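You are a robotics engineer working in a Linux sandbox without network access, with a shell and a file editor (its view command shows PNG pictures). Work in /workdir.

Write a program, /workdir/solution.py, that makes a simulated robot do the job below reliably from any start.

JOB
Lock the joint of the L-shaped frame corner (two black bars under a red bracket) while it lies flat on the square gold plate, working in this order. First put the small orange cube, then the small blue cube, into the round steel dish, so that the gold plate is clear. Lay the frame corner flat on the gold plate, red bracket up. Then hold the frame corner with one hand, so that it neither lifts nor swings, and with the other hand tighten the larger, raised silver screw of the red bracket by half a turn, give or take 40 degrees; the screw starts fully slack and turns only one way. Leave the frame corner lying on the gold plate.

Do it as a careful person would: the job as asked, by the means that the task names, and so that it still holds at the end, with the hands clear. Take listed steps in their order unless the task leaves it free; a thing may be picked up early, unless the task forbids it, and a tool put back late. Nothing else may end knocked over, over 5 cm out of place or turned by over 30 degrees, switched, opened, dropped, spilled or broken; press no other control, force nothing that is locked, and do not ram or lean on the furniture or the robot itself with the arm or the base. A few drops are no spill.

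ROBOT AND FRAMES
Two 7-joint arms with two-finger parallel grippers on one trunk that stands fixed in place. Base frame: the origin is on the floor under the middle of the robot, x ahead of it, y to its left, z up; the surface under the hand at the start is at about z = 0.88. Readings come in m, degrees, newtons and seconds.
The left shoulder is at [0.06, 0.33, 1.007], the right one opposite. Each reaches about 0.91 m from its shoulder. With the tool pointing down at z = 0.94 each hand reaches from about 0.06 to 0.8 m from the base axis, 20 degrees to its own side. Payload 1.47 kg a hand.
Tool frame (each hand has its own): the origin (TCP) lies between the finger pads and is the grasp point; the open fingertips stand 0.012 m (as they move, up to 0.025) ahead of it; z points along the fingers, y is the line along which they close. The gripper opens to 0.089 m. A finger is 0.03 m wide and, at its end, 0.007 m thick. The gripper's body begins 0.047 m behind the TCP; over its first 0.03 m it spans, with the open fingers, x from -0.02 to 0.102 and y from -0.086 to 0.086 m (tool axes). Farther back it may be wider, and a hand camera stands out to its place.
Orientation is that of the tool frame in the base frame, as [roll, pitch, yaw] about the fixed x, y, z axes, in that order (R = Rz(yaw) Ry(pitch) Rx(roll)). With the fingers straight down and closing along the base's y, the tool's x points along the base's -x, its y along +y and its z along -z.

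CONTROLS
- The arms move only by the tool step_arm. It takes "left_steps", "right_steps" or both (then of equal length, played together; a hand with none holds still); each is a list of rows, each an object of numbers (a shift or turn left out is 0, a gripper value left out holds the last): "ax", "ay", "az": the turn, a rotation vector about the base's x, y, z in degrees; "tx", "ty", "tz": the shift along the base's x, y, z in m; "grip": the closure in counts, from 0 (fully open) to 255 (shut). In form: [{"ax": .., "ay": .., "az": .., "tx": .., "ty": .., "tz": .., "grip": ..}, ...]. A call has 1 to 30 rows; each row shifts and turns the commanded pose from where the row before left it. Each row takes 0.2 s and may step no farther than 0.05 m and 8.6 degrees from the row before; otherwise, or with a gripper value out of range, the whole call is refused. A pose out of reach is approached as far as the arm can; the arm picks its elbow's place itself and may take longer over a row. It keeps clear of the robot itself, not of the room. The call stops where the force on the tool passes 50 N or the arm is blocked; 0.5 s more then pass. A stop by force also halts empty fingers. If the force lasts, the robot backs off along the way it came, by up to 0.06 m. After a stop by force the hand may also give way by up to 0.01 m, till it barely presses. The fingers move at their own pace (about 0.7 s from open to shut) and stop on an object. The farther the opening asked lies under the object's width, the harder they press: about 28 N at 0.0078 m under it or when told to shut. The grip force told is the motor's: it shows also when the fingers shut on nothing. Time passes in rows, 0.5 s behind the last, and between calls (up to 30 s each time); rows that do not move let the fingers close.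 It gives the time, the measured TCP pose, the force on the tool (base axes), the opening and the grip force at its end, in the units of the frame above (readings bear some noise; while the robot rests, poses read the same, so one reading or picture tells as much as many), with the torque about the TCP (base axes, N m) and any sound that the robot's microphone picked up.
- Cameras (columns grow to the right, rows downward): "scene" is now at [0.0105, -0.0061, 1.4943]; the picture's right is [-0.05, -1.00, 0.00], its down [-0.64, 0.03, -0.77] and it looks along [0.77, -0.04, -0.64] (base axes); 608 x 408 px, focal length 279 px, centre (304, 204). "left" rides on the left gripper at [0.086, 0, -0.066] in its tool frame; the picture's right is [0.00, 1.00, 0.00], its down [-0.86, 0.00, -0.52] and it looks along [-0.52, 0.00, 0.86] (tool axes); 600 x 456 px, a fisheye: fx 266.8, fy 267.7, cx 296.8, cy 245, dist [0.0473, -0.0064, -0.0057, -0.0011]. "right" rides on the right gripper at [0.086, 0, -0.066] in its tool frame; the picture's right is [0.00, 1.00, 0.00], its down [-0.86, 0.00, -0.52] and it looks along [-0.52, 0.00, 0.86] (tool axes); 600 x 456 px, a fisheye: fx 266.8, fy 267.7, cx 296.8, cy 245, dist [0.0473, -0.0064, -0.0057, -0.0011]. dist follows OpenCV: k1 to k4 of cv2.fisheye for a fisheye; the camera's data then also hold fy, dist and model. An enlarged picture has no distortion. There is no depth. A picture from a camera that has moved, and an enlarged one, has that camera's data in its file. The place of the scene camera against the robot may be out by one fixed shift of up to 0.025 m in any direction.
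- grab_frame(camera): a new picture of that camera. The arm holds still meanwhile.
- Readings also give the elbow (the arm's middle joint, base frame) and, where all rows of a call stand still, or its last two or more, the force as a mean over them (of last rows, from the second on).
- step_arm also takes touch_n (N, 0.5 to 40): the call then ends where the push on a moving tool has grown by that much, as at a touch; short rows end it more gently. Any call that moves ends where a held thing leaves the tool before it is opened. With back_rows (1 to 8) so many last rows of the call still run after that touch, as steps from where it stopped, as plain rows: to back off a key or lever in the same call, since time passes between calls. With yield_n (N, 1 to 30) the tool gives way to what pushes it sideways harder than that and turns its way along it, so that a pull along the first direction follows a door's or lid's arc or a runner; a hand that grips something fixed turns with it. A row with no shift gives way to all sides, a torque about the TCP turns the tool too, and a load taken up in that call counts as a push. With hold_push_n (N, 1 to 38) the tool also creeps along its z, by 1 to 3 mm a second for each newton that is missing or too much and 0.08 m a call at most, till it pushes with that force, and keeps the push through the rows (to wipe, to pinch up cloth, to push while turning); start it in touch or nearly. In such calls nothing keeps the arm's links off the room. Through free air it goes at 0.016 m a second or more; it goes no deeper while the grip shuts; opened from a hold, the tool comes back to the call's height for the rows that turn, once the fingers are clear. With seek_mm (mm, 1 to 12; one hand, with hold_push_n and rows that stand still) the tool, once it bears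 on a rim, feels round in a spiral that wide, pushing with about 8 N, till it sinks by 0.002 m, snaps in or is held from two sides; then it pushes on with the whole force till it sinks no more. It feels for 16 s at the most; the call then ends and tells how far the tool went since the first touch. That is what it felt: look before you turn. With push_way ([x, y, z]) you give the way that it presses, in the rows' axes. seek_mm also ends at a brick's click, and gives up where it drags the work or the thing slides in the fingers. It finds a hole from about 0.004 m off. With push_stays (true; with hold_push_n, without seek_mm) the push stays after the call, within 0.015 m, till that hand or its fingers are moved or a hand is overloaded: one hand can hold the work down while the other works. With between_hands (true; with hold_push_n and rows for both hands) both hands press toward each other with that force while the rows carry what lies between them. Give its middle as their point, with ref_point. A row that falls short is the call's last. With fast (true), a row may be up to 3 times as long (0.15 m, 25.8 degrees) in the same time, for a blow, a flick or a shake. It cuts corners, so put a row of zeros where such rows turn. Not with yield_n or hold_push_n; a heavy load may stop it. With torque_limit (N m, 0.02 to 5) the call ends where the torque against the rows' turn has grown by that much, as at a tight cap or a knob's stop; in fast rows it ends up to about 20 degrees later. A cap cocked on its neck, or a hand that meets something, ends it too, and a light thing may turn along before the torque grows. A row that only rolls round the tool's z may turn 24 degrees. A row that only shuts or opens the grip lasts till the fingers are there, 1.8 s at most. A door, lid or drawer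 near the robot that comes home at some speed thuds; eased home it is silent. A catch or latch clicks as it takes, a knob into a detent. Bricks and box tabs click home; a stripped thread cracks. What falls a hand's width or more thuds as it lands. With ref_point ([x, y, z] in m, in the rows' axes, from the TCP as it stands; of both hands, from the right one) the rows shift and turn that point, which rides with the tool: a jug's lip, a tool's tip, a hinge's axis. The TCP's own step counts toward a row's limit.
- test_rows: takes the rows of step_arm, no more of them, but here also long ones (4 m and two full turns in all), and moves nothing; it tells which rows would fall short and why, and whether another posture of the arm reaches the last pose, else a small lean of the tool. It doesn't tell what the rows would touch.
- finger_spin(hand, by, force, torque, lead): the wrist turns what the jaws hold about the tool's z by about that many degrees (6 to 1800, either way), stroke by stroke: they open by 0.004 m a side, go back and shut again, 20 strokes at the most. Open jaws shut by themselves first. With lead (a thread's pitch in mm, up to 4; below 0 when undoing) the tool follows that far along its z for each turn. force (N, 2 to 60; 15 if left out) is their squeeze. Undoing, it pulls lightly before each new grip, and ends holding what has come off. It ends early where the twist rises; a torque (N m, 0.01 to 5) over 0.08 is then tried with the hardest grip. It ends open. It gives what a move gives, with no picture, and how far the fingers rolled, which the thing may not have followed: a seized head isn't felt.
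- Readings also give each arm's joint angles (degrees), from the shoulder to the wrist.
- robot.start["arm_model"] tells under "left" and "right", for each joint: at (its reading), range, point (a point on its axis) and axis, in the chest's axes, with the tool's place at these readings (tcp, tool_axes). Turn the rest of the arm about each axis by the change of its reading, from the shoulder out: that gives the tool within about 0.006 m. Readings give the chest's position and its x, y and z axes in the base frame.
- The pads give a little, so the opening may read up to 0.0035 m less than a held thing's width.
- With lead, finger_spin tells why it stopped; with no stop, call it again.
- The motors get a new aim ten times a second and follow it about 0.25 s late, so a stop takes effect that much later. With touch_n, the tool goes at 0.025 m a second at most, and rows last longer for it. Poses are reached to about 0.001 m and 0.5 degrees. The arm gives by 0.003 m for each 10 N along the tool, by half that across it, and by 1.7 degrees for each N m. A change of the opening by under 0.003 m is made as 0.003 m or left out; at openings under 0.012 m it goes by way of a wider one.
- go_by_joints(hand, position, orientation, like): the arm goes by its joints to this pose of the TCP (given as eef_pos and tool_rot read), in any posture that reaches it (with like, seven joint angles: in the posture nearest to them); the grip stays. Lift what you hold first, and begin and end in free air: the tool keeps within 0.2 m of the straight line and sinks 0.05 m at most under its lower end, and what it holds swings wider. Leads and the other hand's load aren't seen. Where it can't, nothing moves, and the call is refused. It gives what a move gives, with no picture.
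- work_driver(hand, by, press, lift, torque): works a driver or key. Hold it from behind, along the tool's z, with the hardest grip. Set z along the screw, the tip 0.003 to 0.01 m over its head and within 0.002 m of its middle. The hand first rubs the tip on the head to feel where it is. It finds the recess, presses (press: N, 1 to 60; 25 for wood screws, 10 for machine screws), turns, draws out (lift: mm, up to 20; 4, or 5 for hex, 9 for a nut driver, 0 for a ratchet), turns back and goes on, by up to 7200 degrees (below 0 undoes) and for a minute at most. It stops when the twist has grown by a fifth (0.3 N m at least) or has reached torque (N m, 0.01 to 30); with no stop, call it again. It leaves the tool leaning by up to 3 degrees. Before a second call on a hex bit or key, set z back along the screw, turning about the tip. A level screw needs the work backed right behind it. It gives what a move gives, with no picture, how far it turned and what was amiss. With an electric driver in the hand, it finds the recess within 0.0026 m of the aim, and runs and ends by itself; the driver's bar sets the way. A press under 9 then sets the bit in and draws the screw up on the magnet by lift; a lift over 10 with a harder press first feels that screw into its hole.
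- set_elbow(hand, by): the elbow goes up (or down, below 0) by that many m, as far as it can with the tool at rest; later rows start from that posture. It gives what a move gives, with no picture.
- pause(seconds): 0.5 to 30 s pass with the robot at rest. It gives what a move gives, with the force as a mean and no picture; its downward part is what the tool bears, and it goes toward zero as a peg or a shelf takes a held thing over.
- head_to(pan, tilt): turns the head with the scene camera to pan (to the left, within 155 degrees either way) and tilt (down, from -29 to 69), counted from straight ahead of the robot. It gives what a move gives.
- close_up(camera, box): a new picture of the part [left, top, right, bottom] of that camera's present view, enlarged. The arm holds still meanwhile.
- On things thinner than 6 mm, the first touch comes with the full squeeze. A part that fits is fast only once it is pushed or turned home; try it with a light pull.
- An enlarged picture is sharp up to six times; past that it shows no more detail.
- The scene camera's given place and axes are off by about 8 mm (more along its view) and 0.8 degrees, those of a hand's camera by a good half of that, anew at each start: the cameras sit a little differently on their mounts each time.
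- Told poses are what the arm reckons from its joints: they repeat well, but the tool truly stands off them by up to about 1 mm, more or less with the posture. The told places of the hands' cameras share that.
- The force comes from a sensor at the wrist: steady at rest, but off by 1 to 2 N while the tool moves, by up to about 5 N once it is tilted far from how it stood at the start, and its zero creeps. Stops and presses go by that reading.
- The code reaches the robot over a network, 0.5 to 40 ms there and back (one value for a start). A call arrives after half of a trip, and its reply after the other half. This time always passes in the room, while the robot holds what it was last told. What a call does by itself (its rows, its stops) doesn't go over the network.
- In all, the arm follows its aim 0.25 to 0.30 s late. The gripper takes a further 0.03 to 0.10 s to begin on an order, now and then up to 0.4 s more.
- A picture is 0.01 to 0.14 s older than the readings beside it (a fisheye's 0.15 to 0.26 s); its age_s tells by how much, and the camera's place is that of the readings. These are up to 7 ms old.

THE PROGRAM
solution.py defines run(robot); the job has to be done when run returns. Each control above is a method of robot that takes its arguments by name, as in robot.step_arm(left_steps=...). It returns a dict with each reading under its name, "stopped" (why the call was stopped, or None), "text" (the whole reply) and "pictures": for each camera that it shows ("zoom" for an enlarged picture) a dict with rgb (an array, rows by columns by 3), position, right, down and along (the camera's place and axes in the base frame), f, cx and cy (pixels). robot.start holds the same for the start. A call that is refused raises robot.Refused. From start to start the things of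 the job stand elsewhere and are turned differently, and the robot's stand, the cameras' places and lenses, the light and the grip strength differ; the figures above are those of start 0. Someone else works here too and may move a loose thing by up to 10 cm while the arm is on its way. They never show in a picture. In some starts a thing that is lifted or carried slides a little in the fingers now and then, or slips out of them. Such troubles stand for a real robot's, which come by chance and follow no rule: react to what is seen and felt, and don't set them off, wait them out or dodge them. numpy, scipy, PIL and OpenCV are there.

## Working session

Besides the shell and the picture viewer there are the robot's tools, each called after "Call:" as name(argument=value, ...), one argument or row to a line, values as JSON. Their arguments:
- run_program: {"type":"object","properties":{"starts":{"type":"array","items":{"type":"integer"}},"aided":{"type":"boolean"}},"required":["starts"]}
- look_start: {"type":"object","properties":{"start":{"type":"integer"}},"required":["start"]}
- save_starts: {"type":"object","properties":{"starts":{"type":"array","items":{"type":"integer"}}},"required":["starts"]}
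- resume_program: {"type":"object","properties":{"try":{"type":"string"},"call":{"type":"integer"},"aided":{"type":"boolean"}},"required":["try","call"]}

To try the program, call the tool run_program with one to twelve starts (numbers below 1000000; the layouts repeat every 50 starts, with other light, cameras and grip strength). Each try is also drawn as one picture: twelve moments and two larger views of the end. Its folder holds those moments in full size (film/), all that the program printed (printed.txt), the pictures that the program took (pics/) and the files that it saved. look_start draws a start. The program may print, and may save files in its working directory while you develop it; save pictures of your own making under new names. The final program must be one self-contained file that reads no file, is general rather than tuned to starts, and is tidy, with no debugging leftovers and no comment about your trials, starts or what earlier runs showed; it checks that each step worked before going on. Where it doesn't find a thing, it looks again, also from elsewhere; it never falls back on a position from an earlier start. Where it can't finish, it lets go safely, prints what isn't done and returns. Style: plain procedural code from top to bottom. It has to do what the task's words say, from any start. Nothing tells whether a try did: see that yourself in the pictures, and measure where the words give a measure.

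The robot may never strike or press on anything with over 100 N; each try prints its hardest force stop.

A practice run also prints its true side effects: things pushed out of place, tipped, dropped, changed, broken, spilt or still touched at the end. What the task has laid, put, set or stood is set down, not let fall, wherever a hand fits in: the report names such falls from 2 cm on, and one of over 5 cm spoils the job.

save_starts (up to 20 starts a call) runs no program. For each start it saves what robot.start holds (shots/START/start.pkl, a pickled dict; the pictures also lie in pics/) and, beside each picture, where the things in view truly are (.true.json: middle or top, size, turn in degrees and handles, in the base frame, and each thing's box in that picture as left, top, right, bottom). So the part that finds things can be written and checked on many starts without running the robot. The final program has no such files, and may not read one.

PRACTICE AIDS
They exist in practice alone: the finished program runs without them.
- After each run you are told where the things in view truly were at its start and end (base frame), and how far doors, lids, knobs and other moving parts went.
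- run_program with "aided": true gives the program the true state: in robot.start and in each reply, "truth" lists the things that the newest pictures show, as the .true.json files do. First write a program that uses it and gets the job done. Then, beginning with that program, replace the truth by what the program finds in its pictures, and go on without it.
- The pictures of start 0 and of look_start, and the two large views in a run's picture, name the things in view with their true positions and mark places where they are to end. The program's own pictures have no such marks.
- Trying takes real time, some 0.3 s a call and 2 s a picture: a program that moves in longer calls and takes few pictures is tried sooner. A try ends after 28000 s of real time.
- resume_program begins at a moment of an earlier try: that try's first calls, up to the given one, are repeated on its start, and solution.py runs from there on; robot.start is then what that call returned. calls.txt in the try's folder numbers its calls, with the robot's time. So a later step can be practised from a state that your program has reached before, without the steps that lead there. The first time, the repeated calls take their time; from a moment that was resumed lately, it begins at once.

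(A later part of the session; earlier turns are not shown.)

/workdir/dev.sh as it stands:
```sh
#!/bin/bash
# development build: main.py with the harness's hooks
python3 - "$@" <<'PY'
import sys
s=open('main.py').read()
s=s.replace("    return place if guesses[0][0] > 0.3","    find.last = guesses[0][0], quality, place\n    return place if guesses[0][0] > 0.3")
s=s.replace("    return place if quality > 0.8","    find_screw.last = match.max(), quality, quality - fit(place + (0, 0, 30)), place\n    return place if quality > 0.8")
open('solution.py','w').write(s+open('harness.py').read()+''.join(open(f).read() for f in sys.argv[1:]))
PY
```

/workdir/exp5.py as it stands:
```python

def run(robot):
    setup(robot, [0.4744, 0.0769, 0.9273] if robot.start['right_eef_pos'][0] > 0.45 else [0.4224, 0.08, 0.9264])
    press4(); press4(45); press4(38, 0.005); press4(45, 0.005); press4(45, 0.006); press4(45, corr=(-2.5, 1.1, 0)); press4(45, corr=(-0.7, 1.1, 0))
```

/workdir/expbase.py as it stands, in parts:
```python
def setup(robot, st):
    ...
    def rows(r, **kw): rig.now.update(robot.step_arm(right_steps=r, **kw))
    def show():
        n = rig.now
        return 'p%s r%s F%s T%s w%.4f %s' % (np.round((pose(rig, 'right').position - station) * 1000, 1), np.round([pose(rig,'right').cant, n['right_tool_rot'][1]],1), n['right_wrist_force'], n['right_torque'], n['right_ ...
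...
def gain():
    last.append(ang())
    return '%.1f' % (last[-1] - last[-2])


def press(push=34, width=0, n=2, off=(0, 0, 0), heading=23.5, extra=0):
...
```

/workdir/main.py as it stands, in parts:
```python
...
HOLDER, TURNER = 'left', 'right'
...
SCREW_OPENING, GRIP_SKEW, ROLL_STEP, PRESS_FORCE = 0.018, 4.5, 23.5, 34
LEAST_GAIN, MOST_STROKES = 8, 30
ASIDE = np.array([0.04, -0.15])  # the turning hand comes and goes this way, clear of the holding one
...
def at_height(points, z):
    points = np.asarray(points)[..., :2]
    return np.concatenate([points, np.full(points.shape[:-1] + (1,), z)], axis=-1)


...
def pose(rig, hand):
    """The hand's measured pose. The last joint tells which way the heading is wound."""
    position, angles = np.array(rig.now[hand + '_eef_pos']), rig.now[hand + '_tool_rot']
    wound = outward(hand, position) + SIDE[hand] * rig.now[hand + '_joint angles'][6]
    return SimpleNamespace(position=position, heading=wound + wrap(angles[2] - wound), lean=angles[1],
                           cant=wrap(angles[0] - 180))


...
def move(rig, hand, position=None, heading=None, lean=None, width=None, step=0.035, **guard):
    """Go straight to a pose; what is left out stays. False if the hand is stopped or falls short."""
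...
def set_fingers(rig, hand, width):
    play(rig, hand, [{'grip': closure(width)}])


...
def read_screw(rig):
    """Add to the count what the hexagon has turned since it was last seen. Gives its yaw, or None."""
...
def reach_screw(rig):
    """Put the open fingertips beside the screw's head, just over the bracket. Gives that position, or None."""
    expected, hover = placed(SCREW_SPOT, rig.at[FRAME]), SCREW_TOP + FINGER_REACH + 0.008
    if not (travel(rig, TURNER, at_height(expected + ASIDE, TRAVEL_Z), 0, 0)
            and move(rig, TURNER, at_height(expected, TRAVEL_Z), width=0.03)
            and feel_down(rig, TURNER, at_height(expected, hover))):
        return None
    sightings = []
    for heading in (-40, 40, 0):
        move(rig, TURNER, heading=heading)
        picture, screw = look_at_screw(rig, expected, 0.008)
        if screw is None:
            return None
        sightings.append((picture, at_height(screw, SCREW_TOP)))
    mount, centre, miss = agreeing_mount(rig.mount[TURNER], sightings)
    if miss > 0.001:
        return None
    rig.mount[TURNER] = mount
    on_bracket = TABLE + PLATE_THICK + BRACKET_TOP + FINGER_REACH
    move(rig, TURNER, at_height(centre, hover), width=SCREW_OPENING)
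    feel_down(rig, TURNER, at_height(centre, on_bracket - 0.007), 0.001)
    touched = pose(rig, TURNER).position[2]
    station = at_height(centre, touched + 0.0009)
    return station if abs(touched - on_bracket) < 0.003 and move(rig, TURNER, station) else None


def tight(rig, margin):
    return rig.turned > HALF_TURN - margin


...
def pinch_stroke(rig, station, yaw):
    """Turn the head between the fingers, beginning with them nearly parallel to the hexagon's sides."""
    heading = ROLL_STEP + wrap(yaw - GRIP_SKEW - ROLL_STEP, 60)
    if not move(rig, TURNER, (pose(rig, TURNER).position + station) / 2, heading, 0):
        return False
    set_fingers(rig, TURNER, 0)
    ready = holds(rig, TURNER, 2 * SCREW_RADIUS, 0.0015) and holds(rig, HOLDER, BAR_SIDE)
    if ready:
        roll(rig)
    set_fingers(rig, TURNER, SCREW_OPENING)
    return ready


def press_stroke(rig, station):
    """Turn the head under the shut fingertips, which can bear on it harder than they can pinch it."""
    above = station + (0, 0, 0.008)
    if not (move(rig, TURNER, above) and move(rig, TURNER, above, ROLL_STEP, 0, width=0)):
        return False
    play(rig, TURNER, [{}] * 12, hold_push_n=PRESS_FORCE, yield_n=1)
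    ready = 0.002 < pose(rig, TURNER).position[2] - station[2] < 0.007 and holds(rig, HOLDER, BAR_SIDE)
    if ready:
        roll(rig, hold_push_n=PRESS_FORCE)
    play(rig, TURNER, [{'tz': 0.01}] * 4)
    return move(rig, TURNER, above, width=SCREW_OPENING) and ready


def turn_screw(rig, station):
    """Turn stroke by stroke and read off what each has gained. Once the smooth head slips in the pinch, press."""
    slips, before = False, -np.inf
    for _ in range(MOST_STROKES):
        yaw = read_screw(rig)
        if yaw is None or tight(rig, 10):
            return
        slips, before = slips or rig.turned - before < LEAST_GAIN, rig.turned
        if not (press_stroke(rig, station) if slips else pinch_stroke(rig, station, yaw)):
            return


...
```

```bash
cd /workdir && cat > exp11.py <<'EOF'

def deep(dz, heading, force=0, by=47, n=2):
    move(rig, 'right', station + (0, 0, 0.002), heading, 0, 0.018); move(rig, 'right', station + (0, 0, dz))
    set_fingers(rig, 'right', 0); a = np.round((pose(rig, 'right').position - station) * 1000, 1), rig.now['right_wrist_force'][2]
    rows([dict(az=-by / n)] * n, **(dict(hold_push_n=force) if force else {})); b = show()
    set_fingers(rig, 'right', 0.018)
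    print('deep', dz, heading, force, 'phase %.0f' % ((heading + last[-1]) % 60), '->', gain(), '|', *a, b[:90], file=LOG, flush=True)

def run(robot):
    global LOG
    LOG = open('out.txt', 'w')
    setup(robot, [0.4744, 0.0769, 0.9273] if robot.start['right_eef_pos'][0] > 0.45 else [0.4224, 0.08, 0.9264])
    for dz in (0.0003, -0.0012, -0.003):
        for h in range(0, 60, 10): deep(dz, h)
EOF
cat main.py expbase.py exp5.py exp11.py > solution.py
```

```text
(no output)
```

Call:
resume_program(
  try="047_start315",
  call=144,
  aided=true,
)

```text
start 315: the program ran to its end; ended at 337 s after 110 calls; force stops 0; side effects: frame corner is still touched; picture: runs/061_start315/film.png
truly, at the start (base frame, m): orange test cube middle [0.47, 0.02, 0.891], turned -90.0 degrees; steel parts dish middle [0.611, 0.067, 0.901], turned 175.0 degrees; blue test cube middle [0.43, 0.08, 0.891], turned -90.0 degrees; frame corner middle [0.308, 0.031, 0.889], turned -91.0 degrees; gold build plate top [0.45, 0.05, 0.881], turned -90.0 degrees; frame corner screw middle [0.277, 0.054, 0.902], turned to -0.0 degrees (shut 0.0, open 1440.0); gold build plate middle [0.45, 0.05, 0.881], turned -90.0 degrees; spares case latch middle [0.606, -0.28, 0.965], slid to 0.0 (shut 0.0, open 0.026); spares case lid middle [0.666, -0.323, 0.977], turned to -0.0 degrees (shut 0.0, open 96.0); spares case middle [0.664, -0.321, 0.924], turned -125.0 degrees
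truly, at the end (base frame, m): steel parts dish middle [0.611, 0.067, 0.901], turned 175.0 degrees; blue test cube middle [0.59, 0.076, 0.904], turned -116.0 degrees; frame corner middle [0.453, 0.044, 0.891], turned -180.0 degrees; gold build plate top [0.451, 0.049, 0.881], turned -91.0 degrees; frame corner screw middle [0.475, 0.075, 0.903], turned to 29.3 degrees (shut 0.0, open 1440.0); gold build plate middle [0.451, 0.049, 0.881], turned -91.0 degrees; spares case latch middle [0.606, -0.28, 0.965], slid to 0.0 (shut 0.0, open 0.026); filament dryer cord middle [0.859, 0.141, 0.891]; glass wash jar middle [0.59, 0.47, 0.925], turned -90.0 degrees; filament dryer dial middle [0.804, 0.33, 0.923], turned to 0.0 degrees (shut 0.0, open 180.0); spares case middle [0.664, -0.321, 0.924], turned -125.0 degrees; spares case lid middle [0.666, -0.323, 0.977], turned to -0.0 degrees (shut 0.0, open 96.0)
truly, parts that move: frame corner screw turns from 0 (shut) to 1440 (open) degrees: -0 at the start, -0 to 29.3 on the way, 29.3 at the end; spares case latch slides from 0 (shut) to 26 (open) mm: 0 at the start, 0 to 0 on the way, 0 at the end; spares case lid turns from 0 (shut) to 96 (open) degrees: -0 at the start, -0 to -0 on the way, -0 at the end; filament dryer dial turns from 0 (shut) to 180 (open) degrees: 0 at the start, 0 to 0 on the way, 0 at the end
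```

```bash
cd /workdir && cat $(ls -d runs/0*_start315 | tail -1)/out.txt; cp main.py solution.py
```

```text
deep 0.0003 0 0 phase 0 -> 0.8 | [ 0.2  0.5 -0.1] -0.4 p[0.4 0.4 0. ] r[ 0.1 -0.1] F[-0.2, 1.0, 0.2] T[-0.09, -0.01, -0.02] w0.0083 
deep 0.0003 10 0 phase 11 -> 0.6 | [-0.7  0.5  1. ] 0.9 p[-0.7  0.1  0.9] r[0.3 0. ] F[0.1, 1.5, -0.3] T[-0.01, -0.03, 0.02] w0.0083 
deep 0.0003 20 0 phase 21 -> 0.4 | [-0.5  0.6  0.6] -0.3 p[-0.7  0.7  0.5] r[ 0.2 -0.1] F[-0.3, 0.4, 0.0] T[-0.02, -0.01, 0.04] w0.0083 
deep 0.0003 30 0 phase 32 -> 0.1 | [ 0.3 -0.3  0. ] -0.2 p[ 0.3 -0.1  0.4] r[-0.1  0.1] F[-0.2, 1.3, -0.2] T[0.0, 0.01, 0.04] w0.0083 
deep 0.0003 40 0 phase 42 -> 0.0 | [0.  0.1 0.3] -0.2 p[-0.4  0.2  0.3] r[ 0.2 -0.1] F[-0.1, 0.0, -0.2] T[-0.05, -0.01, 0.04] w0.0083 
deep 0.0003 50 0 phase 52 -> 0.1 | [0.5 0.9 0.3] -0.3 p[0.  0.5 0.3] r[0.1 0. ] F[-0.2, 0.0, -0.2] T[-0.04, -0.02, 0.03] w0.0083 
deep -0.0012 0 0 phase 2 -> 1.4 | [-0.3  0.  -1.2] 2.0 p[-0.7  0.3 -1.4] r[ 0.  -0.1] F[0.0, 2.2, 1.9] T[0.03, -0.08, 0.01] w0.0083 
deep -0.0012 10 0 phase 13 -> 3.9 | [ 0.7  0.  -1.1] 1.8 p[ 0.5 -1.  -1.2] r[0.1 0. ] F[1.2, 0.9, 0.2] T[-0.02, -0.05, 0.04] w0.0083 
deep -0.0012 20 0 phase 27 -> 2.9 | [ 0.2  0.4 -1.1] -0.3 p[ 0.4  0.1 -1.2] r[0.2 0. ] F[-0.1, 0.3, -0.2] T[-0.04, -0.04, 0.05] w0.0083 
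deep -0.0012 30 0 phase 40 -> 9.6 | [-0.7 -0.2 -1.2] 1.9 p[-0.2 -0.4 -1.3] r[ 0.  -0.1] F[0.6, 1.2, 0.0] T[-0.04, -0.01, 0.0] w0.0083 
deep -0.0012 40 0 phase 60 -> 0.7 | [-0.2  0.4 -0.9] -0.2 p[-0.4  0.2 -0.4] r[0.1 0.3] F[-0.3, 0.1, 0.3] T[0.01, -0.01, 0.03] w0.0083 
deep -0.0012 50 0 phase 10 -> 1.4 | [-0.1  0.3 -1.1] 2.2 p[ 0.   0.  -1.2] r[ 0.  -0.1] F[0.6, 0.4, 0.3] T[-0.07, -0.06, 0.04] w0.0083 
deep -0.003 0 0 phase 22 -> 1.3 | [ 0.7  0.6 -1.1] 3.2 p[ 0.5  0.2 -1.3] r[ 0.2 -0.1] F[-0.5, -0.6, 2.7] T[-0.06, 0.0, 0.08] w0.0083 
deep -0.003 10 0 phase 33 -> 1.8 | [ 0.1  0.5 -1.2] 2.6 p[ 0.6  0.2 -1.2] r[ 0.3 -0.2] F[0.8, -0.4, 3.2] T[-0.08, 0.03, 0.05] w0.0083 
deep -0.003 20 0 phase 45 -> 1.4 | [ 0.2  0.  -1.1] 3.2 p[ 0.8 -0.5 -1.3] r[0.3 0. ] F[0.3, -0.1, 3.4] T[-0.1, -0.03, 0.04] w0.0083 
deep -0.003 30 0 phase 56 -> 2.3 | [ 0.   0.2 -1.1] 3.2 p[ 0.1  0.4 -0.6] r[0.3 0. ] F[-1.0, -0.6, 3.2] T[-0.01, 0.02, 0.02] w0.0083 
deep -0.003 40 0 phase 9 -> 0.2 | [ 0.5  0.1 -1.2] 3.3 p[ 1.2 -0.3 -1.4] r[ 0.2 -0.2] F[0.8, 0.3, 3.5] T[-0.08, -0.01, 0.06] w0.0083 
deep -0.003 50 0 phase 19 -> 0.4 | [-0.2 -0.1 -1.1] 2.1 p[ 0.2 -0.2 -1.2] r[0.1 0.4] F[0.9, 0.6, 2.3] T[-0.03, -0.09, 0.04] w0.0083 
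```

```bash
cd /workdir && cp main.py main_v4.py && python3 - <<'EOF'
s = open('main.py').read()
def rep(a, b):
    global s
    assert s.count(a) == 1, a
    s = s.replace(a, b)
rep('''"""Put the open fingertips beside the screw's head, just over the bracket. Gives that position, or None."""''',
    '''"""Put the open fingertips beside the screw's head, lightly on the bracket. Gives that position, or None."""''')
rep("station = at_height(centre, touched + 0.0009)", "station = at_height(centre, touched - 0.0003)")
rep("above = station + (0, 0, 0.008)", "above = station + (0, 0, 0.009)")
rep("ready = 0.002 < pose(rig, TURNER).position[2] - station[2] < 0.007 and", "ready = 0.003 < pose(rig, TURNER).position[2] - station[2] < 0.008 and")
rep("    if not move(rig, TURNER, (pose(rig, TURNER).position + station) / 2, heading, 0):",
    "    if not move(rig, TURNER, at_height((pose(rig, TURNER).position + station) / 2, station[2]), heading, 0):")
rep('''    """Turn stroke by stroke and read off what each has gained. Once the smooth head slips in the pinch, press."""
    slips, before = False, -np.inf
    for _ in range(MOST_STROKES):
        yaw = read_screw(rig)
        if yaw is None or tight(rig, 10):
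            return
        slips, before = slips or rig.turned - before < LEAST_GAIN, rig.turned
        if not (press_stroke(rig, station) if slips else pinch_stroke(rig, station, yaw)):
            return
''', '''    """Turn stroke by stroke. The smooth head may slip, so take the kind of stroke that last gained more."""
    gains = {'pinch': np.inf, 'press': LEAST_GAIN}
    yaw = read_screw(rig)
    for _ in range(MOST_STROKES):
        if yaw is None or tight(rig, 10):
            return
        kind, before = max(gains, key=gains.get), rig.turned
        if not (pinch_stroke(rig, station, yaw) if kind == 'pinch' else press_stroke(rig, station)):
            return
        yaw = read_screw(rig)
        gains[kind] = rig.turned - before
''')
rep("LEAST_GAIN, MOST_STROKES = 8, 30", "LEAST_GAIN, MOST_STROKES = 8, 60")
open('main.py', 'w').write(s)
EOF
./dev.sh; grep -n "pinch_stroke" -A10 main.py | head -14
```

```text
773:def pinch_stroke(rig, station, yaw):
774-    """Turn the head between the fingers, beginning with them nearly parallel to the hexagon's sides."""
775-    heading = ROLL_STEP + wrap(yaw - GRIP_SKEW - ROLL_STEP, 60)
776-    if not move(rig, TURNER, at_height((pose(rig, TURNER).position + station) / 2, station[2]), heading, 0):
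777-        return False
778-    set_fingers(rig, TURNER, 0)
779-    ready = holds(rig, TURNER, 2 * SCREW_RADIUS, 0.0015) and holds(rig, HOLDER, BAR_SIDE)
780-    if ready:
781-        roll(rig)
782-    set_fingers(rig, TURNER, SCREW_OPENING)
783-    return ready
--
807:        if not (pinch_stroke(rig, station, yaw) if kind == 'pinch' else press_stroke(rig, station)):
808-            return
```

Call:
run_program(
  starts=[315,308,307,13,112,301],
  aided=true,
)

```text
start 315: the program ran to its end; ended at 537 s after 396 calls; force stops 0; side effects: none; picture: runs/062_start315/film.png
truly, at the start (base frame, m): orange test cube middle [0.47, 0.02, 0.891], turned -90.0 degrees; steel parts dish middle [0.611, 0.067, 0.901], turned 175.0 degrees; blue test cube middle [0.43, 0.08, 0.891], turned -90.0 degrees; frame corner middle [0.308, 0.031, 0.889], turned -91.0 degrees; gold build plate top [0.45, 0.05, 0.881], turned -90.0 degrees; frame corner screw middle [0.277, 0.054, 0.902], turned to -0.0 degrees (shut 0.0, open 1440.0); gold build plate middle [0.45, 0.05, 0.881], turned -90.0 degrees; spares case latch middle [0.606, -0.28, 0.965], slid to 0.0 (shut 0.0, open 0.026); spares case lid middle [0.666, -0.323, 0.977], turned to -0.0 degrees (shut 0.0, open 96.0); spares case middle [0.664, -0.321, 0.924], turned -125.0 degrees
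truly, at the end (base frame, m): orange test cube middle [0.635, 0.055, 0.904], turned -116.0 degrees; steel parts dish middle [0.611, 0.067, 0.901], turned 175.0 degrees; blue test cube middle [0.59, 0.076, 0.904], turned -115.0 degrees; frame corner middle [0.452, 0.047, 0.891], turned 180.0 degrees; gold build plate top [0.453, 0.054, 0.881], turned -90.0 degrees; frame corner screw middle [0.474, 0.078, 0.903], turned to 174.6 degrees (shut 0.0, open 1440.0); spares case latch middle [0.606, -0.28, 0.965], slid to 0.0 (shut 0.0, open 0.026); glass wash jar middle [0.59, 0.47, 0.925], turned -90.0 degrees; spares case lid middle [0.666, -0.323, 0.977], turned to -0.0 degrees (shut 0.0, open 96.0)
truly, parts that move: frame corner screw turns from 0 (shut) to 1440 (open) degrees: -0 at the start, -0 to 174.6 on the way, 174.6 at the end; spares case latch slides from 0 (shut) to 26 (open) mm: 0 at the start, 0 to 0 on the way, 0 at the end; spares case lid turns from 0 (shut) to 96 (open) degrees: -0 at the start, -0 to -0 on the way, -0 at the end; filament dryer dial turns from 0 (shut) to 180 (open) degrees: 0 at the start, 0 to 0 on the way, 0 at the end
52 !! STOP stopped in row 3 (left hand): the held thing left the tool; the commanded pose is now the measured one
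98 !! STOP stopped in row 4 (left hand): the held thing left the tool; the commanded pose is now the measured one
Done: the screw is tightened by 176 degrees.

start 308: the program ran to its end; ended at 380 s after 245 calls; force stops 0; side effects: none; picture: runs/062_start308/film.png
truly, at the start (base frame, m): orange test cube middle [0.42, 0.02, 0.891], turned -90.0 degrees; steel parts dish middle [0.572, 0.07, 0.901], turned 169.0 degrees; blue test cube middle [0.38, 0.08, 0.891], turned -90.0 degrees; frame corner middle [0.294, -0.251, 0.889], turned 105.0 degrees; gold build plate top [0.4, 0.05, 0.881], turned -90.0 degrees; frame corner screw middle [0.33, -0.264, 0.902], turned to 0.0 degrees (shut 0.0, open 1440.0); spares case latch middle [0.556, -0.28, 0.965], slid to 0.0 (shut 0.0, open 0.026); gold build plate middle [0.4, 0.05, 0.881], turned -90.0 degrees; spares case lid middle [0.616, -0.323, 0.977], turned to -0.0 degrees (shut 0.0, open 96.0); spares case middle [0.614, -0.321, 0.924], turned -125.0 degrees
truly, at the end (base frame, m): orange test cube middle [0.587, 0.062, 0.904], turned -27.0 degrees; steel parts dish middle [0.572, 0.07, 0.901], turned 169.0 degrees; blue test cube middle [0.542, 0.085, 0.904], turned -117.0 degrees; frame corner middle [0.401, 0.048, 0.891], turned 180.0 degrees; gold build plate top [0.4, 0.05, 0.881], turned -90.0 degrees; frame corner screw middle [0.423, 0.08, 0.903], turned to 189.0 degrees (shut 0.0, open 1440.0); spares case latch middle [0.556, -0.28, 0.965], slid to 0.0 (shut 0.0, open 0.026); glass wash jar middle [0.54, 0.47, 0.925], turned -90.0 degrees; spares case lid middle [0.616, -0.323, 0.977], turned to -0.0 degrees (shut 0.0, open 96.0); spares case middle [0.614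, -0.321, 0.924], turned -125.0 degrees; wire brush middle [0.54, 0.69, 0.9], turned -87.0 degrees
truly, parts that move: frame corner screw turns from 0 (shut) to 1440 (open) degrees: 0 at the start, 0 to 189 on the way, 189 at the end; spares case latch slides from 0 (shut) to 26 (open) mm: 0 at the start, 0 to 0 on the way, 0 at the end; spares case lid turns from 0 (shut) to 96 (open) degrees: -0 at the start, -0 to -0 on the way, -0 at the end; filament dryer dial turns from 0 (shut) to 180 (open) degrees: 0 at the start, 0 to 0 on the way, 0 at the end
71 !! STOP stopped in row 3 (left hand): the held thing left the tool; the commanded pose is now the measured one
Done: the screw is tightened by 189 degrees.

start 307: the program ran to its end; ended at 340 s after 212 calls; force stops 0; side effects: none; picture: runs/062_start307/film.png
truly, at the start (base frame, m): orange test cube middle [0.52, 0.02, 0.891], turned -90.0 degrees; steel parts dish middle [0.723, 0.02, 0.901], turned -174.0 degrees; blue test cube middle [0.48, 0.08, 0.891], turned -90.0 degrees; frame corner middle [0.527, -0.115, 0.889], turned 24.0 degrees; gold build plate top [0.5, 0.05, 0.881], turned -90.0 degrees; gold build plate middle [0.5, 0.05, 0.881], turned -90.0 degrees; spares case latch middle [0.656, -0.28, 0.965], slid to 0.0 (shut 0.0, open 0.026); spares case lid middle [0.716, -0.323, 0.977], turned to -0.0 degrees (shut 0.0, open 96.0)
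truly, at the end (base frame, m): orange test cube middle [0.7, 0.01, 0.904], turned 19.0 degrees; steel parts dish middle [0.723, 0.02, 0.901], turned -174.0 degrees; blue test cube middle [0.746, 0.007, 0.904], turned -115.0 degrees; frame corner middle [0.498, 0.045, 0.891], turned -180.0 degrees; gold build plate top [0.5, 0.05, 0.881], turned -90.0 degrees; frame corner screw middle [0.52, 0.077, 0.903], turned to 182.8 degrees (shut 0.0, open 1440.0); glass wash jar middle [0.64, 0.47, 0.925], turned -90.0 degrees; spares case latch middle [0.656, -0.28, 0.965], slid to 0.0 (shut 0.0, open 0.026)
truly, parts that move: spares case latch slides from 0 (shut) to 26 (open) mm: 0 at the start, 0 to 0 on the way, 0 at the end; spares case lid turns from 0 (shut) to 96 (open) degrees: -0 at the start, -0 to -0 on the way, -0 at the end; frame corner screw turns from 0 (shut) to 1440 (open) degrees: 0 at the start, 0 to 182.8 on the way, 182.8 at the end; filament dryer dial turns from 0 (shut) to 180 (open) degrees: 0 at the start, 0 to 0 on the way, 0 at the end; printer door turns from 0 (shut) to 100 (open) degrees: 57.1 at the start, 57.1 to 57.1 on the way, 57.1 at the end
56 !! STOP stopped in row 4 (left hand): the held thing left the tool; the commanded pose is now the measured one
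Done: the screw is tightened by 184 degrees.

start 13: the program ran to its end; ended at 368 s after 227 calls; force stops 0; side effects: none; picture: runs/062_start13/film.png
truly, at the start (base frame, m): orange test cube middle [0.52, -0.03, 0.891], turned -90.0 degrees; steel parts dish middle [0.659, -0.069, 0.901], turned 102.0 degrees; blue test cube middle [0.48, 0.03, 0.891], turned -90.0 degrees; frame corner middle [0.373, -0.086, 0.889], turned -83.0 degrees; gold build plate top [0.5, 0.0, 0.881], turned -90.0 degrees; frame corner screw middle [0.339, -0.068, 0.902], turned to 0.0 degrees (shut 0.0, open 1440.0); gold build plate middle [0.5, 0.0, 0.881], turned -90.0 degrees; spares case latch middle [0.656, -0.33, 0.965], slid to 0.0 (shut 0.0, open 0.026)
truly, at the end (base frame, m): orange test cube middle [0.682, -0.059, 0.904], turned -66.0 degrees; steel parts dish middle [0.659, -0.069, 0.901], turned 102.0 degrees; blue test cube middle [0.638, -0.079, 0.904], turned -67.0 degrees; frame corner middle [0.501, -0.001, 0.891], turned -179.0 degrees; gold build plate top [0.5, 0.001, 0.881], turned -90.0 degrees; frame corner screw middle [0.522, 0.031, 0.903], turned to 183.7 degrees (shut 0.0, open 1440.0); spares case latch middle [0.656, -0.33, 0.965], slid to 0.0 (shut 0.0, open 0.026); glass wash jar middle [0.64, 0.42, 0.925], turned -90.0 degrees
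truly, parts that move: frame corner screw turns from 0 (shut) to 1440 (open) degrees: 0 at the start, 0 to 183.7 on the way, 183.7 at the end; spares case latch slides from 0 (shut) to 26 (open) mm: 0 at the start, 0 to 0 on the way, 0 at the end; spares case lid turns from 0 (shut) to 96 (open) degrees: -0 at the start, -0 to -0 on the way, -0 at the end; filament dryer dial turns from 0 (shut) to 180 (open) degrees: 0 at the start, 0 to 0 on the way, 0 at the end
Done: the screw is tightened by 185 degrees.

start 112: the program ran to its end; ended at 331 s after 210 calls; force stops 0; side effects: none; picture: runs/062_start112/film.png
truly, at the start (base frame, m): orange test cube middle [0.52, 0.02, 0.891], turned -90.0 degrees; steel parts dish middle [0.699, 0.069, 0.901], turned 159.0 degrees; blue test cube middle [0.48, 0.08, 0.891], turned -90.0 degrees; frame corner middle [0.492, -0.117, 0.889], turned -20.0 degrees; gold build plate top [0.5, 0.05, 0.881], turned -90.0 degrees; gold build plate middle [0.5, 0.05, 0.881], turned -90.0 degrees; spares case latch middle [0.656, -0.28, 0.965], slid to 0.0 (shut 0.0, open 0.026); spares case lid middle [0.716, -0.323, 0.977], turned to -0.0 degrees (shut 0.0, open 96.0)
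truly, at the end (base frame, m): orange test cube middle [0.724, 0.06, 0.904], turned -112.0 degrees; steel parts dish middle [0.699, 0.069, 0.901], turned 159.0 degrees; blue test cube middle [0.676, 0.079, 0.904], turned -112.0 degrees; frame corner middle [0.502, 0.052, 0.891], turned -180.0 degrees; gold build plate top [0.499, 0.051, 0.881], turned -90.0 degrees; frame corner screw middle [0.524, 0.083, 0.903], turned to 192.5 degrees (shut 0.0, open 1440.0); spares case latch middle [0.656, -0.28, 0.965], slid to 0.0 (shut 0.0, open 0.026); glass wash jar middle [0.64, 0.47, 0.925], turned -90.0 degrees
truly, parts that move: spares case latch slides from 0 (shut) to 26 (open) mm: 0 at the start, 0 to 0 on the way, 0 at the end; spares case lid turns from 0 (shut) to 96 (open) degrees: -0 at the start, -0 to -0 on the way, -0 at the end; frame corner screw turns from 0 (shut) to 1440 (open) degrees: 0 at the start, 0 to 192.5 on the way, 192.5 at the end; filament dryer dial turns from 0 (shut) to 180 (open) degrees: 0 at the start, 0 to 0 on the way, 0 at the end
Done: the screw is tightened by 195 degrees.

start 301: the program ran to its end; ended at 306 s after 202 calls; force stops 0; side effects: none; picture: runs/062_start301/film.png
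truly, at the start (base frame, m): orange test cube middle [0.47, -0.03, 0.891], turned -90.0 degrees; steel parts dish middle [0.621, -0.079, 0.901], turned -27.0 degrees; blue test cube middle [0.43, 0.03, 0.891], turned -90.0 degrees; frame corner middle [0.356, -0.202, 0.889], turned -155.0 degrees; gold build plate top [0.45, 0.0, 0.881], turned -90.0 degrees; frame corner screw middle [0.363, -0.165, 0.902], turned to 0.0 degrees (shut 0.0, open 1440.0); gold build plate middle [0.45, 0.0, 0.881], turned -90.0 degrees; spares case latch middle [0.606, -0.33, 0.965], slid to 0.0 (shut 0.0, open 0.026); spares case lid middle [0.666, -0.373, 0.977], turned to -0.0 degrees (shut 0.0, open 96.0)
truly, at the end (base frame, m): orange test cube middle [0.644, -0.069, 0.904], turned -66.0 degrees; steel parts dish middle [0.621, -0.079, 0.901], turned -27.0 degrees; blue test cube middle [0.599, -0.089, 0.904], turned -66.0 degrees; frame corner middle [0.449, -0.004, 0.891], turned -179.0 degrees; gold build plate top [0.45, 0.0, 0.881], turned -90.0 degrees; frame corner screw middle [0.471, 0.027, 0.903], turned to 183.1 degrees (shut 0.0, open 1440.0); spares case latch middle [0.606, -0.33, 0.965], slid to 0.0 (shut 0.0, open 0.026); glass wash jar middle [0.59, 0.42, 0.925], turned -90.0 degrees; spares case lid middle [0.666, -0.373, 0.977], turned to -0.0 degrees (shut 0.0, open 96.0); wire brush middle [0.59, 0.64, 0.9], turned -87.0 degrees
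truly, parts that move: frame corner screw turns from 0 (shut) to 1440 (open) degrees: 0 at the start, 0 to 183.1 on the way, 183.1 at the end; spares case latch slides from 0 (shut) to 26 (open) mm: 0 at the start, 0 to 0 on the way, 0 at the end; spares case lid turns from 0 (shut) to 96 (open) degrees: -0 at the start, -0 to -0 on the way, -0 at the end; filament dryer dial turns from 0 (shut) to 180 (open) degrees: 0 at the start, 0 to 0 on the way, 0 at the end
Done: the screw is tightened by 183 degrees.
```

```bash
cd /workdir && for d in runs/062_*; do echo $d presses $(grep -c " press " $d/log.txt) : $(grep "screw OK" $d/log.txt | sed 's/.*true \([-0-9.]*\) .*/\1/' | tail -n +4 | tr '\n' ' '); done; grep -c "screw NONE" runs/062_*/log.txt; grep -h " fingers \|station" runs/062_start301/log.txt runs/062_start112/log.txt | cut -c1-170; awk 'length>120' main.py | wc -l
```

```text
runs/062_start112 presses 4 : 0.0 5.5 51.7 98.7 145.8 192.5
runs/062_start13 presses 4 : 0.0 0.6 46.8 90.8 137.2 183.7
runs/062_start301 presses 0 : 0.0 42.7 71.0 115.9 160.5 183.1
runs/062_start307 presses 3 : 0.0 19.9 35.3 42.5 89.2 136.0 182.8
runs/062_start308 presses 4 : 0.0 2.0 48.6 95.2 142.0 189.0
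runs/062_start315 presses 4 : 0.0 1.4 1.4 2.5 2.6 6.0 6.0 8.0 18.1 19.4 20.9 26.8 33.7 40.0 44.0 49.5 54.3 59.8 60.6 65.2 76.1 109.3 110.5 121.7 136.7 139.9 148.5 174.6
runs/062_start112/log.txt:0
runs/062_start13/log.txt:0
runs/062_start301/log.txt:0
runs/062_start307/log.txt:0
runs/062_start308/log.txt:0
runs/062_start315/log.txt:0
144 station [0.4698 0.0274 0.9246] [0.4703, 0.0274, 0.9249]
148 fingers [0.4696, 0.0275, 0.9252] 0.0084 27.5 F [1.0, 0.3, 2.4] holder 0.0149 [-0.8, -0.7, -0.1] [-0.04, 0.17, -0.04]
150 fingers [0.4694, 0.0277, 0.9252] 0.017 0.0 F [1.1, 0.7, 2.6] holder 0.0149 [-0.7, -0.6, 0.0] [0.03, 0.15, -0.01]
154 fingers [0.4693, 0.0277, 0.9246] 0.0084 27.8 F [-1.4, -0.4, 4.6] holder 0.0149 [1.0, 0.0, -0.2] [0.02, 0.11, 0.04]
156 fingers [0.4692, 0.0279, 0.9252] 0.018 0.0 F [0.7, 0.4, 0.7] holder 0.0152 [-0.5, -0.6, -0.2] [0.04, 0.1, -0.02]
160 fingers [0.4698, 0.0271, 0.9249] 0.0084 27.6 F [-0.2, -0.3, 4.5] holder 0.0149 [0.4, -0.1, -0.2] [0.06, 0.13, 0.04]
162 fingers [0.4694, 0.0272, 0.9252] 0.0177 0.1 F [0.1, 0.0, 0.2] holder 0.0149 [0.2, -0.4, -0.3] [0.05, 0.12, 0.01]
166 fingers [0.4701, 0.0276, 0.925] 0.0084 28.0 F [-0.3, -0.4, 3.2] holder 0.0149 [0.8, -0.4, -0.1] [0.01, 0.12, 0.0]
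168 fingers [0.4699, 0.0278, 0.9252] 0.0183 0.3 F [0.2, 0.0, 0.3] holder 0.0149 [0.3, -0.4, -0.1] [0.07, 0.13, 0.06]
172 fingers [0.47, 0.0278, 0.9251] 0.0084 27.6 F [-2.2, -1.0, 5.4] holder 0.0149 [1.8, 0.0, -0.2] [0.08, 0.15, 0.02]
174 fingers [0.4694, 0.0279, 0.9256] 0.0183 0.1 F [-0.2, -0.1, 0.2] holder 0.0149 [0.2, -0.5, -0.3] [0.07, 0.11, 0.04]
145 station [0.5254 0.0828 0.9254] [0.5254, 0.0831, 0.9257]
149 fingers [0.5257, 0.0827, 0.9256] 0.0083 22.0 F [0.2, -0.1, 0.8] holder 0.0147 [-0.4, -0.3, 0.4] [0.01, 0.17, 0.0]
151 fingers [0.5251, 0.0833, 0.9256] 0.0179 0.1 F [-0.5, 0.7, 0.8] holder 0.0147 [0.5, -0.7, 0.1] [0.04, 0.18, -0.01]
0
```

```bash
cd /workdir && sed -i 's/station = at_height(centre, touched - 0.0003)/station = at_height(centre, touched + 0.0002)/' main.py && ./dev.sh
```

```text
(no output)
```

Call:
run_program(
  starts=[315,307,112,301],
  aided=true,
)

```text
start 315: the program ran to its end; ended at 1601 s after 1385 calls; force stops 0; side effects: none; picture: runs/063_start315/film.png
truly, at the start (base frame, m): orange test cube middle [0.47, 0.02, 0.891], turned -90.0 degrees; steel parts dish middle [0.611, 0.067, 0.901], turned 175.0 degrees; blue test cube middle [0.43, 0.08, 0.891], turned -90.0 degrees; frame corner middle [0.308, 0.031, 0.889], turned -91.0 degrees; gold build plate top [0.45, 0.05, 0.881], turned -90.0 degrees; frame corner screw middle [0.277, 0.054, 0.902], turned to -0.0 degrees (shut 0.0, open 1440.0); gold build plate middle [0.45, 0.05, 0.881], turned -90.0 degrees; spares case latch middle [0.606, -0.28, 0.965], slid to 0.0 (shut 0.0, open 0.026); spares case lid middle [0.666, -0.323, 0.977], turned to -0.0 degrees (shut 0.0, open 96.0); spares case middle [0.664, -0.321, 0.924], turned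 -125.0 degrees
truly, at the end (base frame, m): orange test cube middle [0.634, 0.054, 0.904], turned -116.0 degrees; steel parts dish middle [0.611, 0.067, 0.901], turned 175.0 degrees; blue test cube middle [0.59, 0.076, 0.904], turned -116.0 degrees; frame corner middle [0.455, 0.049, 0.891], turned -179.0 degrees; gold build plate top [0.451, 0.053, 0.881], turned -88.0 degrees; frame corner screw middle [0.477, 0.08, 0.903], turned to 170.3 degrees (shut 0.0, open 1440.0); glass wash jar middle [0.59, 0.47, 0.925], turned -90.0 degrees; spares case latch middle [0.606, -0.28, 0.965], slid to 0.0 (shut 0.0, open 0.026); spares case lid middle [0.666, -0.323, 0.977], turned to -0.0 degrees (shut 0.0, open 96.0)
truly, parts that move: frame corner screw turns from 0 (shut) to 1440 (open) degrees: -0 at the start, -0 to 170.3 on the way, 170.3 at the end; spares case latch slides from 0 (shut) to 26 (open) mm: 0 at the start, 0 to 0 on the way, 0 at the end; spares case lid turns from 0 (shut) to 96 (open) degrees: -0 at the start, -0 to -0 on the way, -0 at the end; filament dryer dial turns from 0 (shut) to 180 (open) degrees: 0 at the start, 0 to 0 on the way, 0 at the end
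Done: the screw is tightened by 170 degrees.

start 307: the program ran to its end; ended at 332 s after 219 calls; force stops 0; side effects: none; picture: runs/063_start307/film.png
truly, at the start (base frame, m): orange test cube middle [0.52, 0.02, 0.891], turned -90.0 degrees; steel parts dish middle [0.723, 0.02, 0.901], turned -174.0 degrees; blue test cube middle [0.48, 0.08, 0.891], turned -90.0 degrees; frame corner middle [0.527, -0.115, 0.889], turned 24.0 degrees; gold build plate top [0.5, 0.05, 0.881], turned -90.0 degrees; gold build plate middle [0.5, 0.05, 0.881], turned -90.0 degrees; spares case latch middle [0.656, -0.28, 0.965], slid to 0.0 (shut 0.0, open 0.026); spares case lid middle [0.716, -0.323, 0.977], turned to -0.0 degrees (shut 0.0, open 96.0)
truly, at the end (base frame, m): orange test cube middle [0.747, 0.007, 0.904], turned -115.0 degrees; steel parts dish middle [0.723, 0.02, 0.901], turned -174.0 degrees; blue test cube middle [0.702, 0.028, 0.904], turned -115.0 degrees; frame corner middle [0.5, 0.047, 0.891], turned 180.0 degrees; gold build plate top [0.501, 0.05, 0.881], turned -90.0 degrees; frame corner screw middle [0.522, 0.078, 0.903], turned to 181.7 degrees (shut 0.0, open 1440.0); glass wash jar middle [0.64, 0.47, 0.925], turned -90.0 degrees; spares case latch middle [0.656, -0.28, 0.965], slid to 0.0 (shut 0.0, open 0.026)
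truly, parts that move: spares case latch slides from 0 (shut) to 26 (open) mm: 0 at the start, 0 to 0 on the way, 0 at the end; spares case lid turns from 0 (shut) to 96 (open) degrees: -0 at the start, -0 to -0 on the way, -0 at the end; frame corner screw turns from 0 (shut) to 1440 (open) degrees: 0 at the start, 0 to 181.7 on the way, 181.7 at the end; filament dryer dial turns from 0 (shut) to 180 (open) degrees: 0 at the start, 0 to 0 on the way, 0 at the end; printer door turns from 0 (shut) to 100 (open) degrees: 57.1 at the start, 57.1 to 57.1 on the way, 57.1 at the end
Done: the screw is tightened by 182 degrees.

start 112: the program ran to its end; ended at 334 s after 210 calls; force stops 0; side effects: none; picture: runs/063_start112/film.png
truly, at the start (base frame, m): orange test cube middle [0.52, 0.02, 0.891], turned -90.0 degrees; steel parts dish middle [0.699, 0.069, 0.901], turned 159.0 degrees; blue test cube middle [0.48, 0.08, 0.891], turned -90.0 degrees; frame corner middle [0.492, -0.117, 0.889], turned -20.0 degrees; gold build plate top [0.5, 0.05, 0.881], turned -90.0 degrees; gold build plate middle [0.5, 0.05, 0.881], turned -90.0 degrees; spares case latch middle [0.656, -0.28, 0.965], slid to 0.0 (shut 0.0, open 0.026); spares case lid middle [0.716, -0.323, 0.977], turned to -0.0 degrees (shut 0.0, open 96.0)
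truly, at the end (base frame, m): orange test cube middle [0.722, 0.06, 0.904], turned -112.0 degrees; steel parts dish middle [0.699, 0.069, 0.901], turned 159.0 degrees; blue test cube middle [0.677, 0.079, 0.904], turned -112.0 degrees; frame corner middle [0.502, 0.052, 0.891], turned -180.0 degrees; gold build plate top [0.5, 0.051, 0.881], turned -89.0 degrees; frame corner screw middle [0.524, 0.084, 0.903], turned to 192.2 degrees (shut 0.0, open 1440.0); spares case latch middle [0.656, -0.28, 0.965], slid to 0.0 (shut 0.0, open 0.026); glass wash jar middle [0.64, 0.47, 0.925], turned -90.0 degrees
truly, parts that move: spares case latch slides from 0 (shut) to 26 (open) mm: 0 at the start, 0 to 0 on the way, 0 at the end; spares case lid turns from 0 (shut) to 96 (open) degrees: -0 at the start, -0 to -0 on the way, -0 at the end; frame corner screw turns from 0 (shut) to 1440 (open) degrees: 0 at the start, 0 to 192.2 on the way, 192.2 at the end; filament dryer dial turns from 0 (shut) to 180 (open) degrees: 0 at the start, 0 to 0 on the way, 0 at the end
Done: the screw is tightened by 194 degrees.

start 301: the program ran to its end; ended at 293 s after 196 calls; force stops 0; side effects: none; picture: runs/063_start301/film.png
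truly, at the start (base frame, m): orange test cube middle [0.47, -0.03, 0.891], turned -90.0 degrees; steel parts dish middle [0.621, -0.079, 0.901], turned -27.0 degrees; blue test cube middle [0.43, 0.03, 0.891], turned -90.0 degrees; frame corner middle [0.356, -0.202, 0.889], turned -155.0 degrees; gold build plate top [0.45, 0.0, 0.881], turned -90.0 degrees; frame corner screw middle [0.363, -0.165, 0.902], turned to 0.0 degrees (shut 0.0, open 1440.0); gold build plate middle [0.45, 0.0, 0.881], turned -90.0 degrees; spares case latch middle [0.606, -0.33, 0.965], slid to 0.0 (shut 0.0, open 0.026); spares case lid middle [0.666, -0.373, 0.977], turned to -0.0 degrees (shut 0.0, open 96.0)
truly, at the end (base frame, m): orange test cube middle [0.645, -0.068, 0.904], turned -66.0 degrees; steel parts dish middle [0.621, -0.079, 0.901], turned -27.0 degrees; blue test cube middle [0.599, -0.089, 0.904], turned -66.0 degrees; frame corner middle [0.452, -0.003, 0.891], turned -180.0 degrees; gold build plate top [0.45, 0.0, 0.881], turned -90.0 degrees; frame corner screw middle [0.474, 0.028, 0.903], turned to 178.4 degrees (shut 0.0, open 1440.0); spares case latch middle [0.606, -0.33, 0.965], slid to 0.0 (shut 0.0, open 0.026); glass wash jar middle [0.59, 0.42, 0.925], turned -90.0 degrees; spares case lid middle [0.666, -0.373, 0.977], turned to -0.0 degrees (shut 0.0, open 96.0); wire brush middle [0.59, 0.64, 0.9], turned -87.0 degrees
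truly, parts that move: frame corner screw turns from 0 (shut) to 1440 (open) degrees: 0 at the start, 0 to 178.4 on the way, 178.4 at the end; spares case latch slides from 0 (shut) to 26 (open) mm: 0 at the start, 0 to 0 on the way, 0 at the end; spares case lid turns from 0 (shut) to 96 (open) degrees: -0 at the start, -0 to -0 on the way, -0 at the end; filament dryer dial turns from 0 (shut) to 180 (open) degrees: 0 at the start, 0 to 0 on the way, 0 at the end
Done: the screw is tightened by 178 degrees.
```

```bash
cd /workdir && for d in runs/063_*; do echo $d presses $(grep -c " press " $d/log.txt) : $(grep "screw OK" $d/log.txt | sed 's/.*true \([-0-9.]*\) .*/\1/' | tail -n +4 | tr '\n' ' '); done
```

```text
runs/063_start112 presses 4 : 0.0 5.1 51.9 98.5 145.3 192.2
runs/063_start301 presses 0 : 0.0 43.0 88.7 134.4 178.4
runs/063_start307 presses 0 : 0.0 29.8 56.9 81.1 104.5 120.5 139.4 168.0 181.7
runs/063_start315 presses 24 : 0.0 2.8 2.8 3.5 3.6 3.6 3.7 3.7 3.8 3.9 3.9 4.6 5.1 6.2 6.9 7.5 8.3 9.5 10.3 11.1 11.7 12.2 13.1 13.6 14.3 15.0 16.1 16.9 17.7 18.3 19.0 19.8 20.3 21.0 21.5 22.2 23.0 23.7 24.6 25.5 26.2 26.8 27.4 28.1 28.9 29.5 29.9 30.8 31.4 31.9 32.6 33.3 33.4 33.8 34.7 35.3 36.0 36.5 37.1 37.7 38.4 38.4 38.4 38.4 38.4 38.8 38.8 38.9 38.9 39.5 40.1 40.8 41.4 41.8 42.8 43.3 44.0 44.7 45.4 45.9 46.6 47.2 49.1 49.6 50.9 51.4 51.8 52.9 53.9 55.2 55.9 56.6 57.7 58.3 58.9 59.3 60.0 60.5 61.1 62.6 63.8 64.4 64.9 65.5 66.2 66.8 67.5 68.2 68.8 69.6 70.1 70.8 73.0 73.6 74.2 74.9 75.6 76.3 76.8 77.7 78.4 79.0 79.4 80.2 80.7 80.7 80.7 80.7 80.7 81.3 81.4 82.1 82.1 83.0 83.7 84.3 85.3 85.9 87.3 87.3 88.0 88.5 93.6 101.0 109.9 115.6 122.0 123.6 125.7 127.9 133.0 134.3 136.5 137.3 138.2 139.0 140.0 140.7 141.6 143.1 144.0 145.0 146.1 147.4 148.2 149.3 150.3 151.4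 152.0 152.6 153.2 153.4 153.6 154.3 155.0 155.4 156.2 158.0 160.7 166.0 166.0 168.8 168.9 168.9 170.3
```

```bash
cd /workdir && sed -i 's/station = at_height(centre, touched + 0.0002)/station = at_height(centre, touched - 0.0003)/' main.py && grep -n "touched" main.py && cp main.py solution.py && python3 -m py_compile solution.py && (python3 -m pyflakes solution.py 2>/dev/null; true) && grep -c "truth\|open(" solution.py
```

```text
385:    """Go down slowly. False if something is touched on the way."""
757:    touched = pose(rig, TURNER).position[2]
758:    station = at_height(centre, touched - 0.0003)
759:    return station if abs(touched - on_bracket) < 0.003 and move(rig, TURNER, station) else None
0
```

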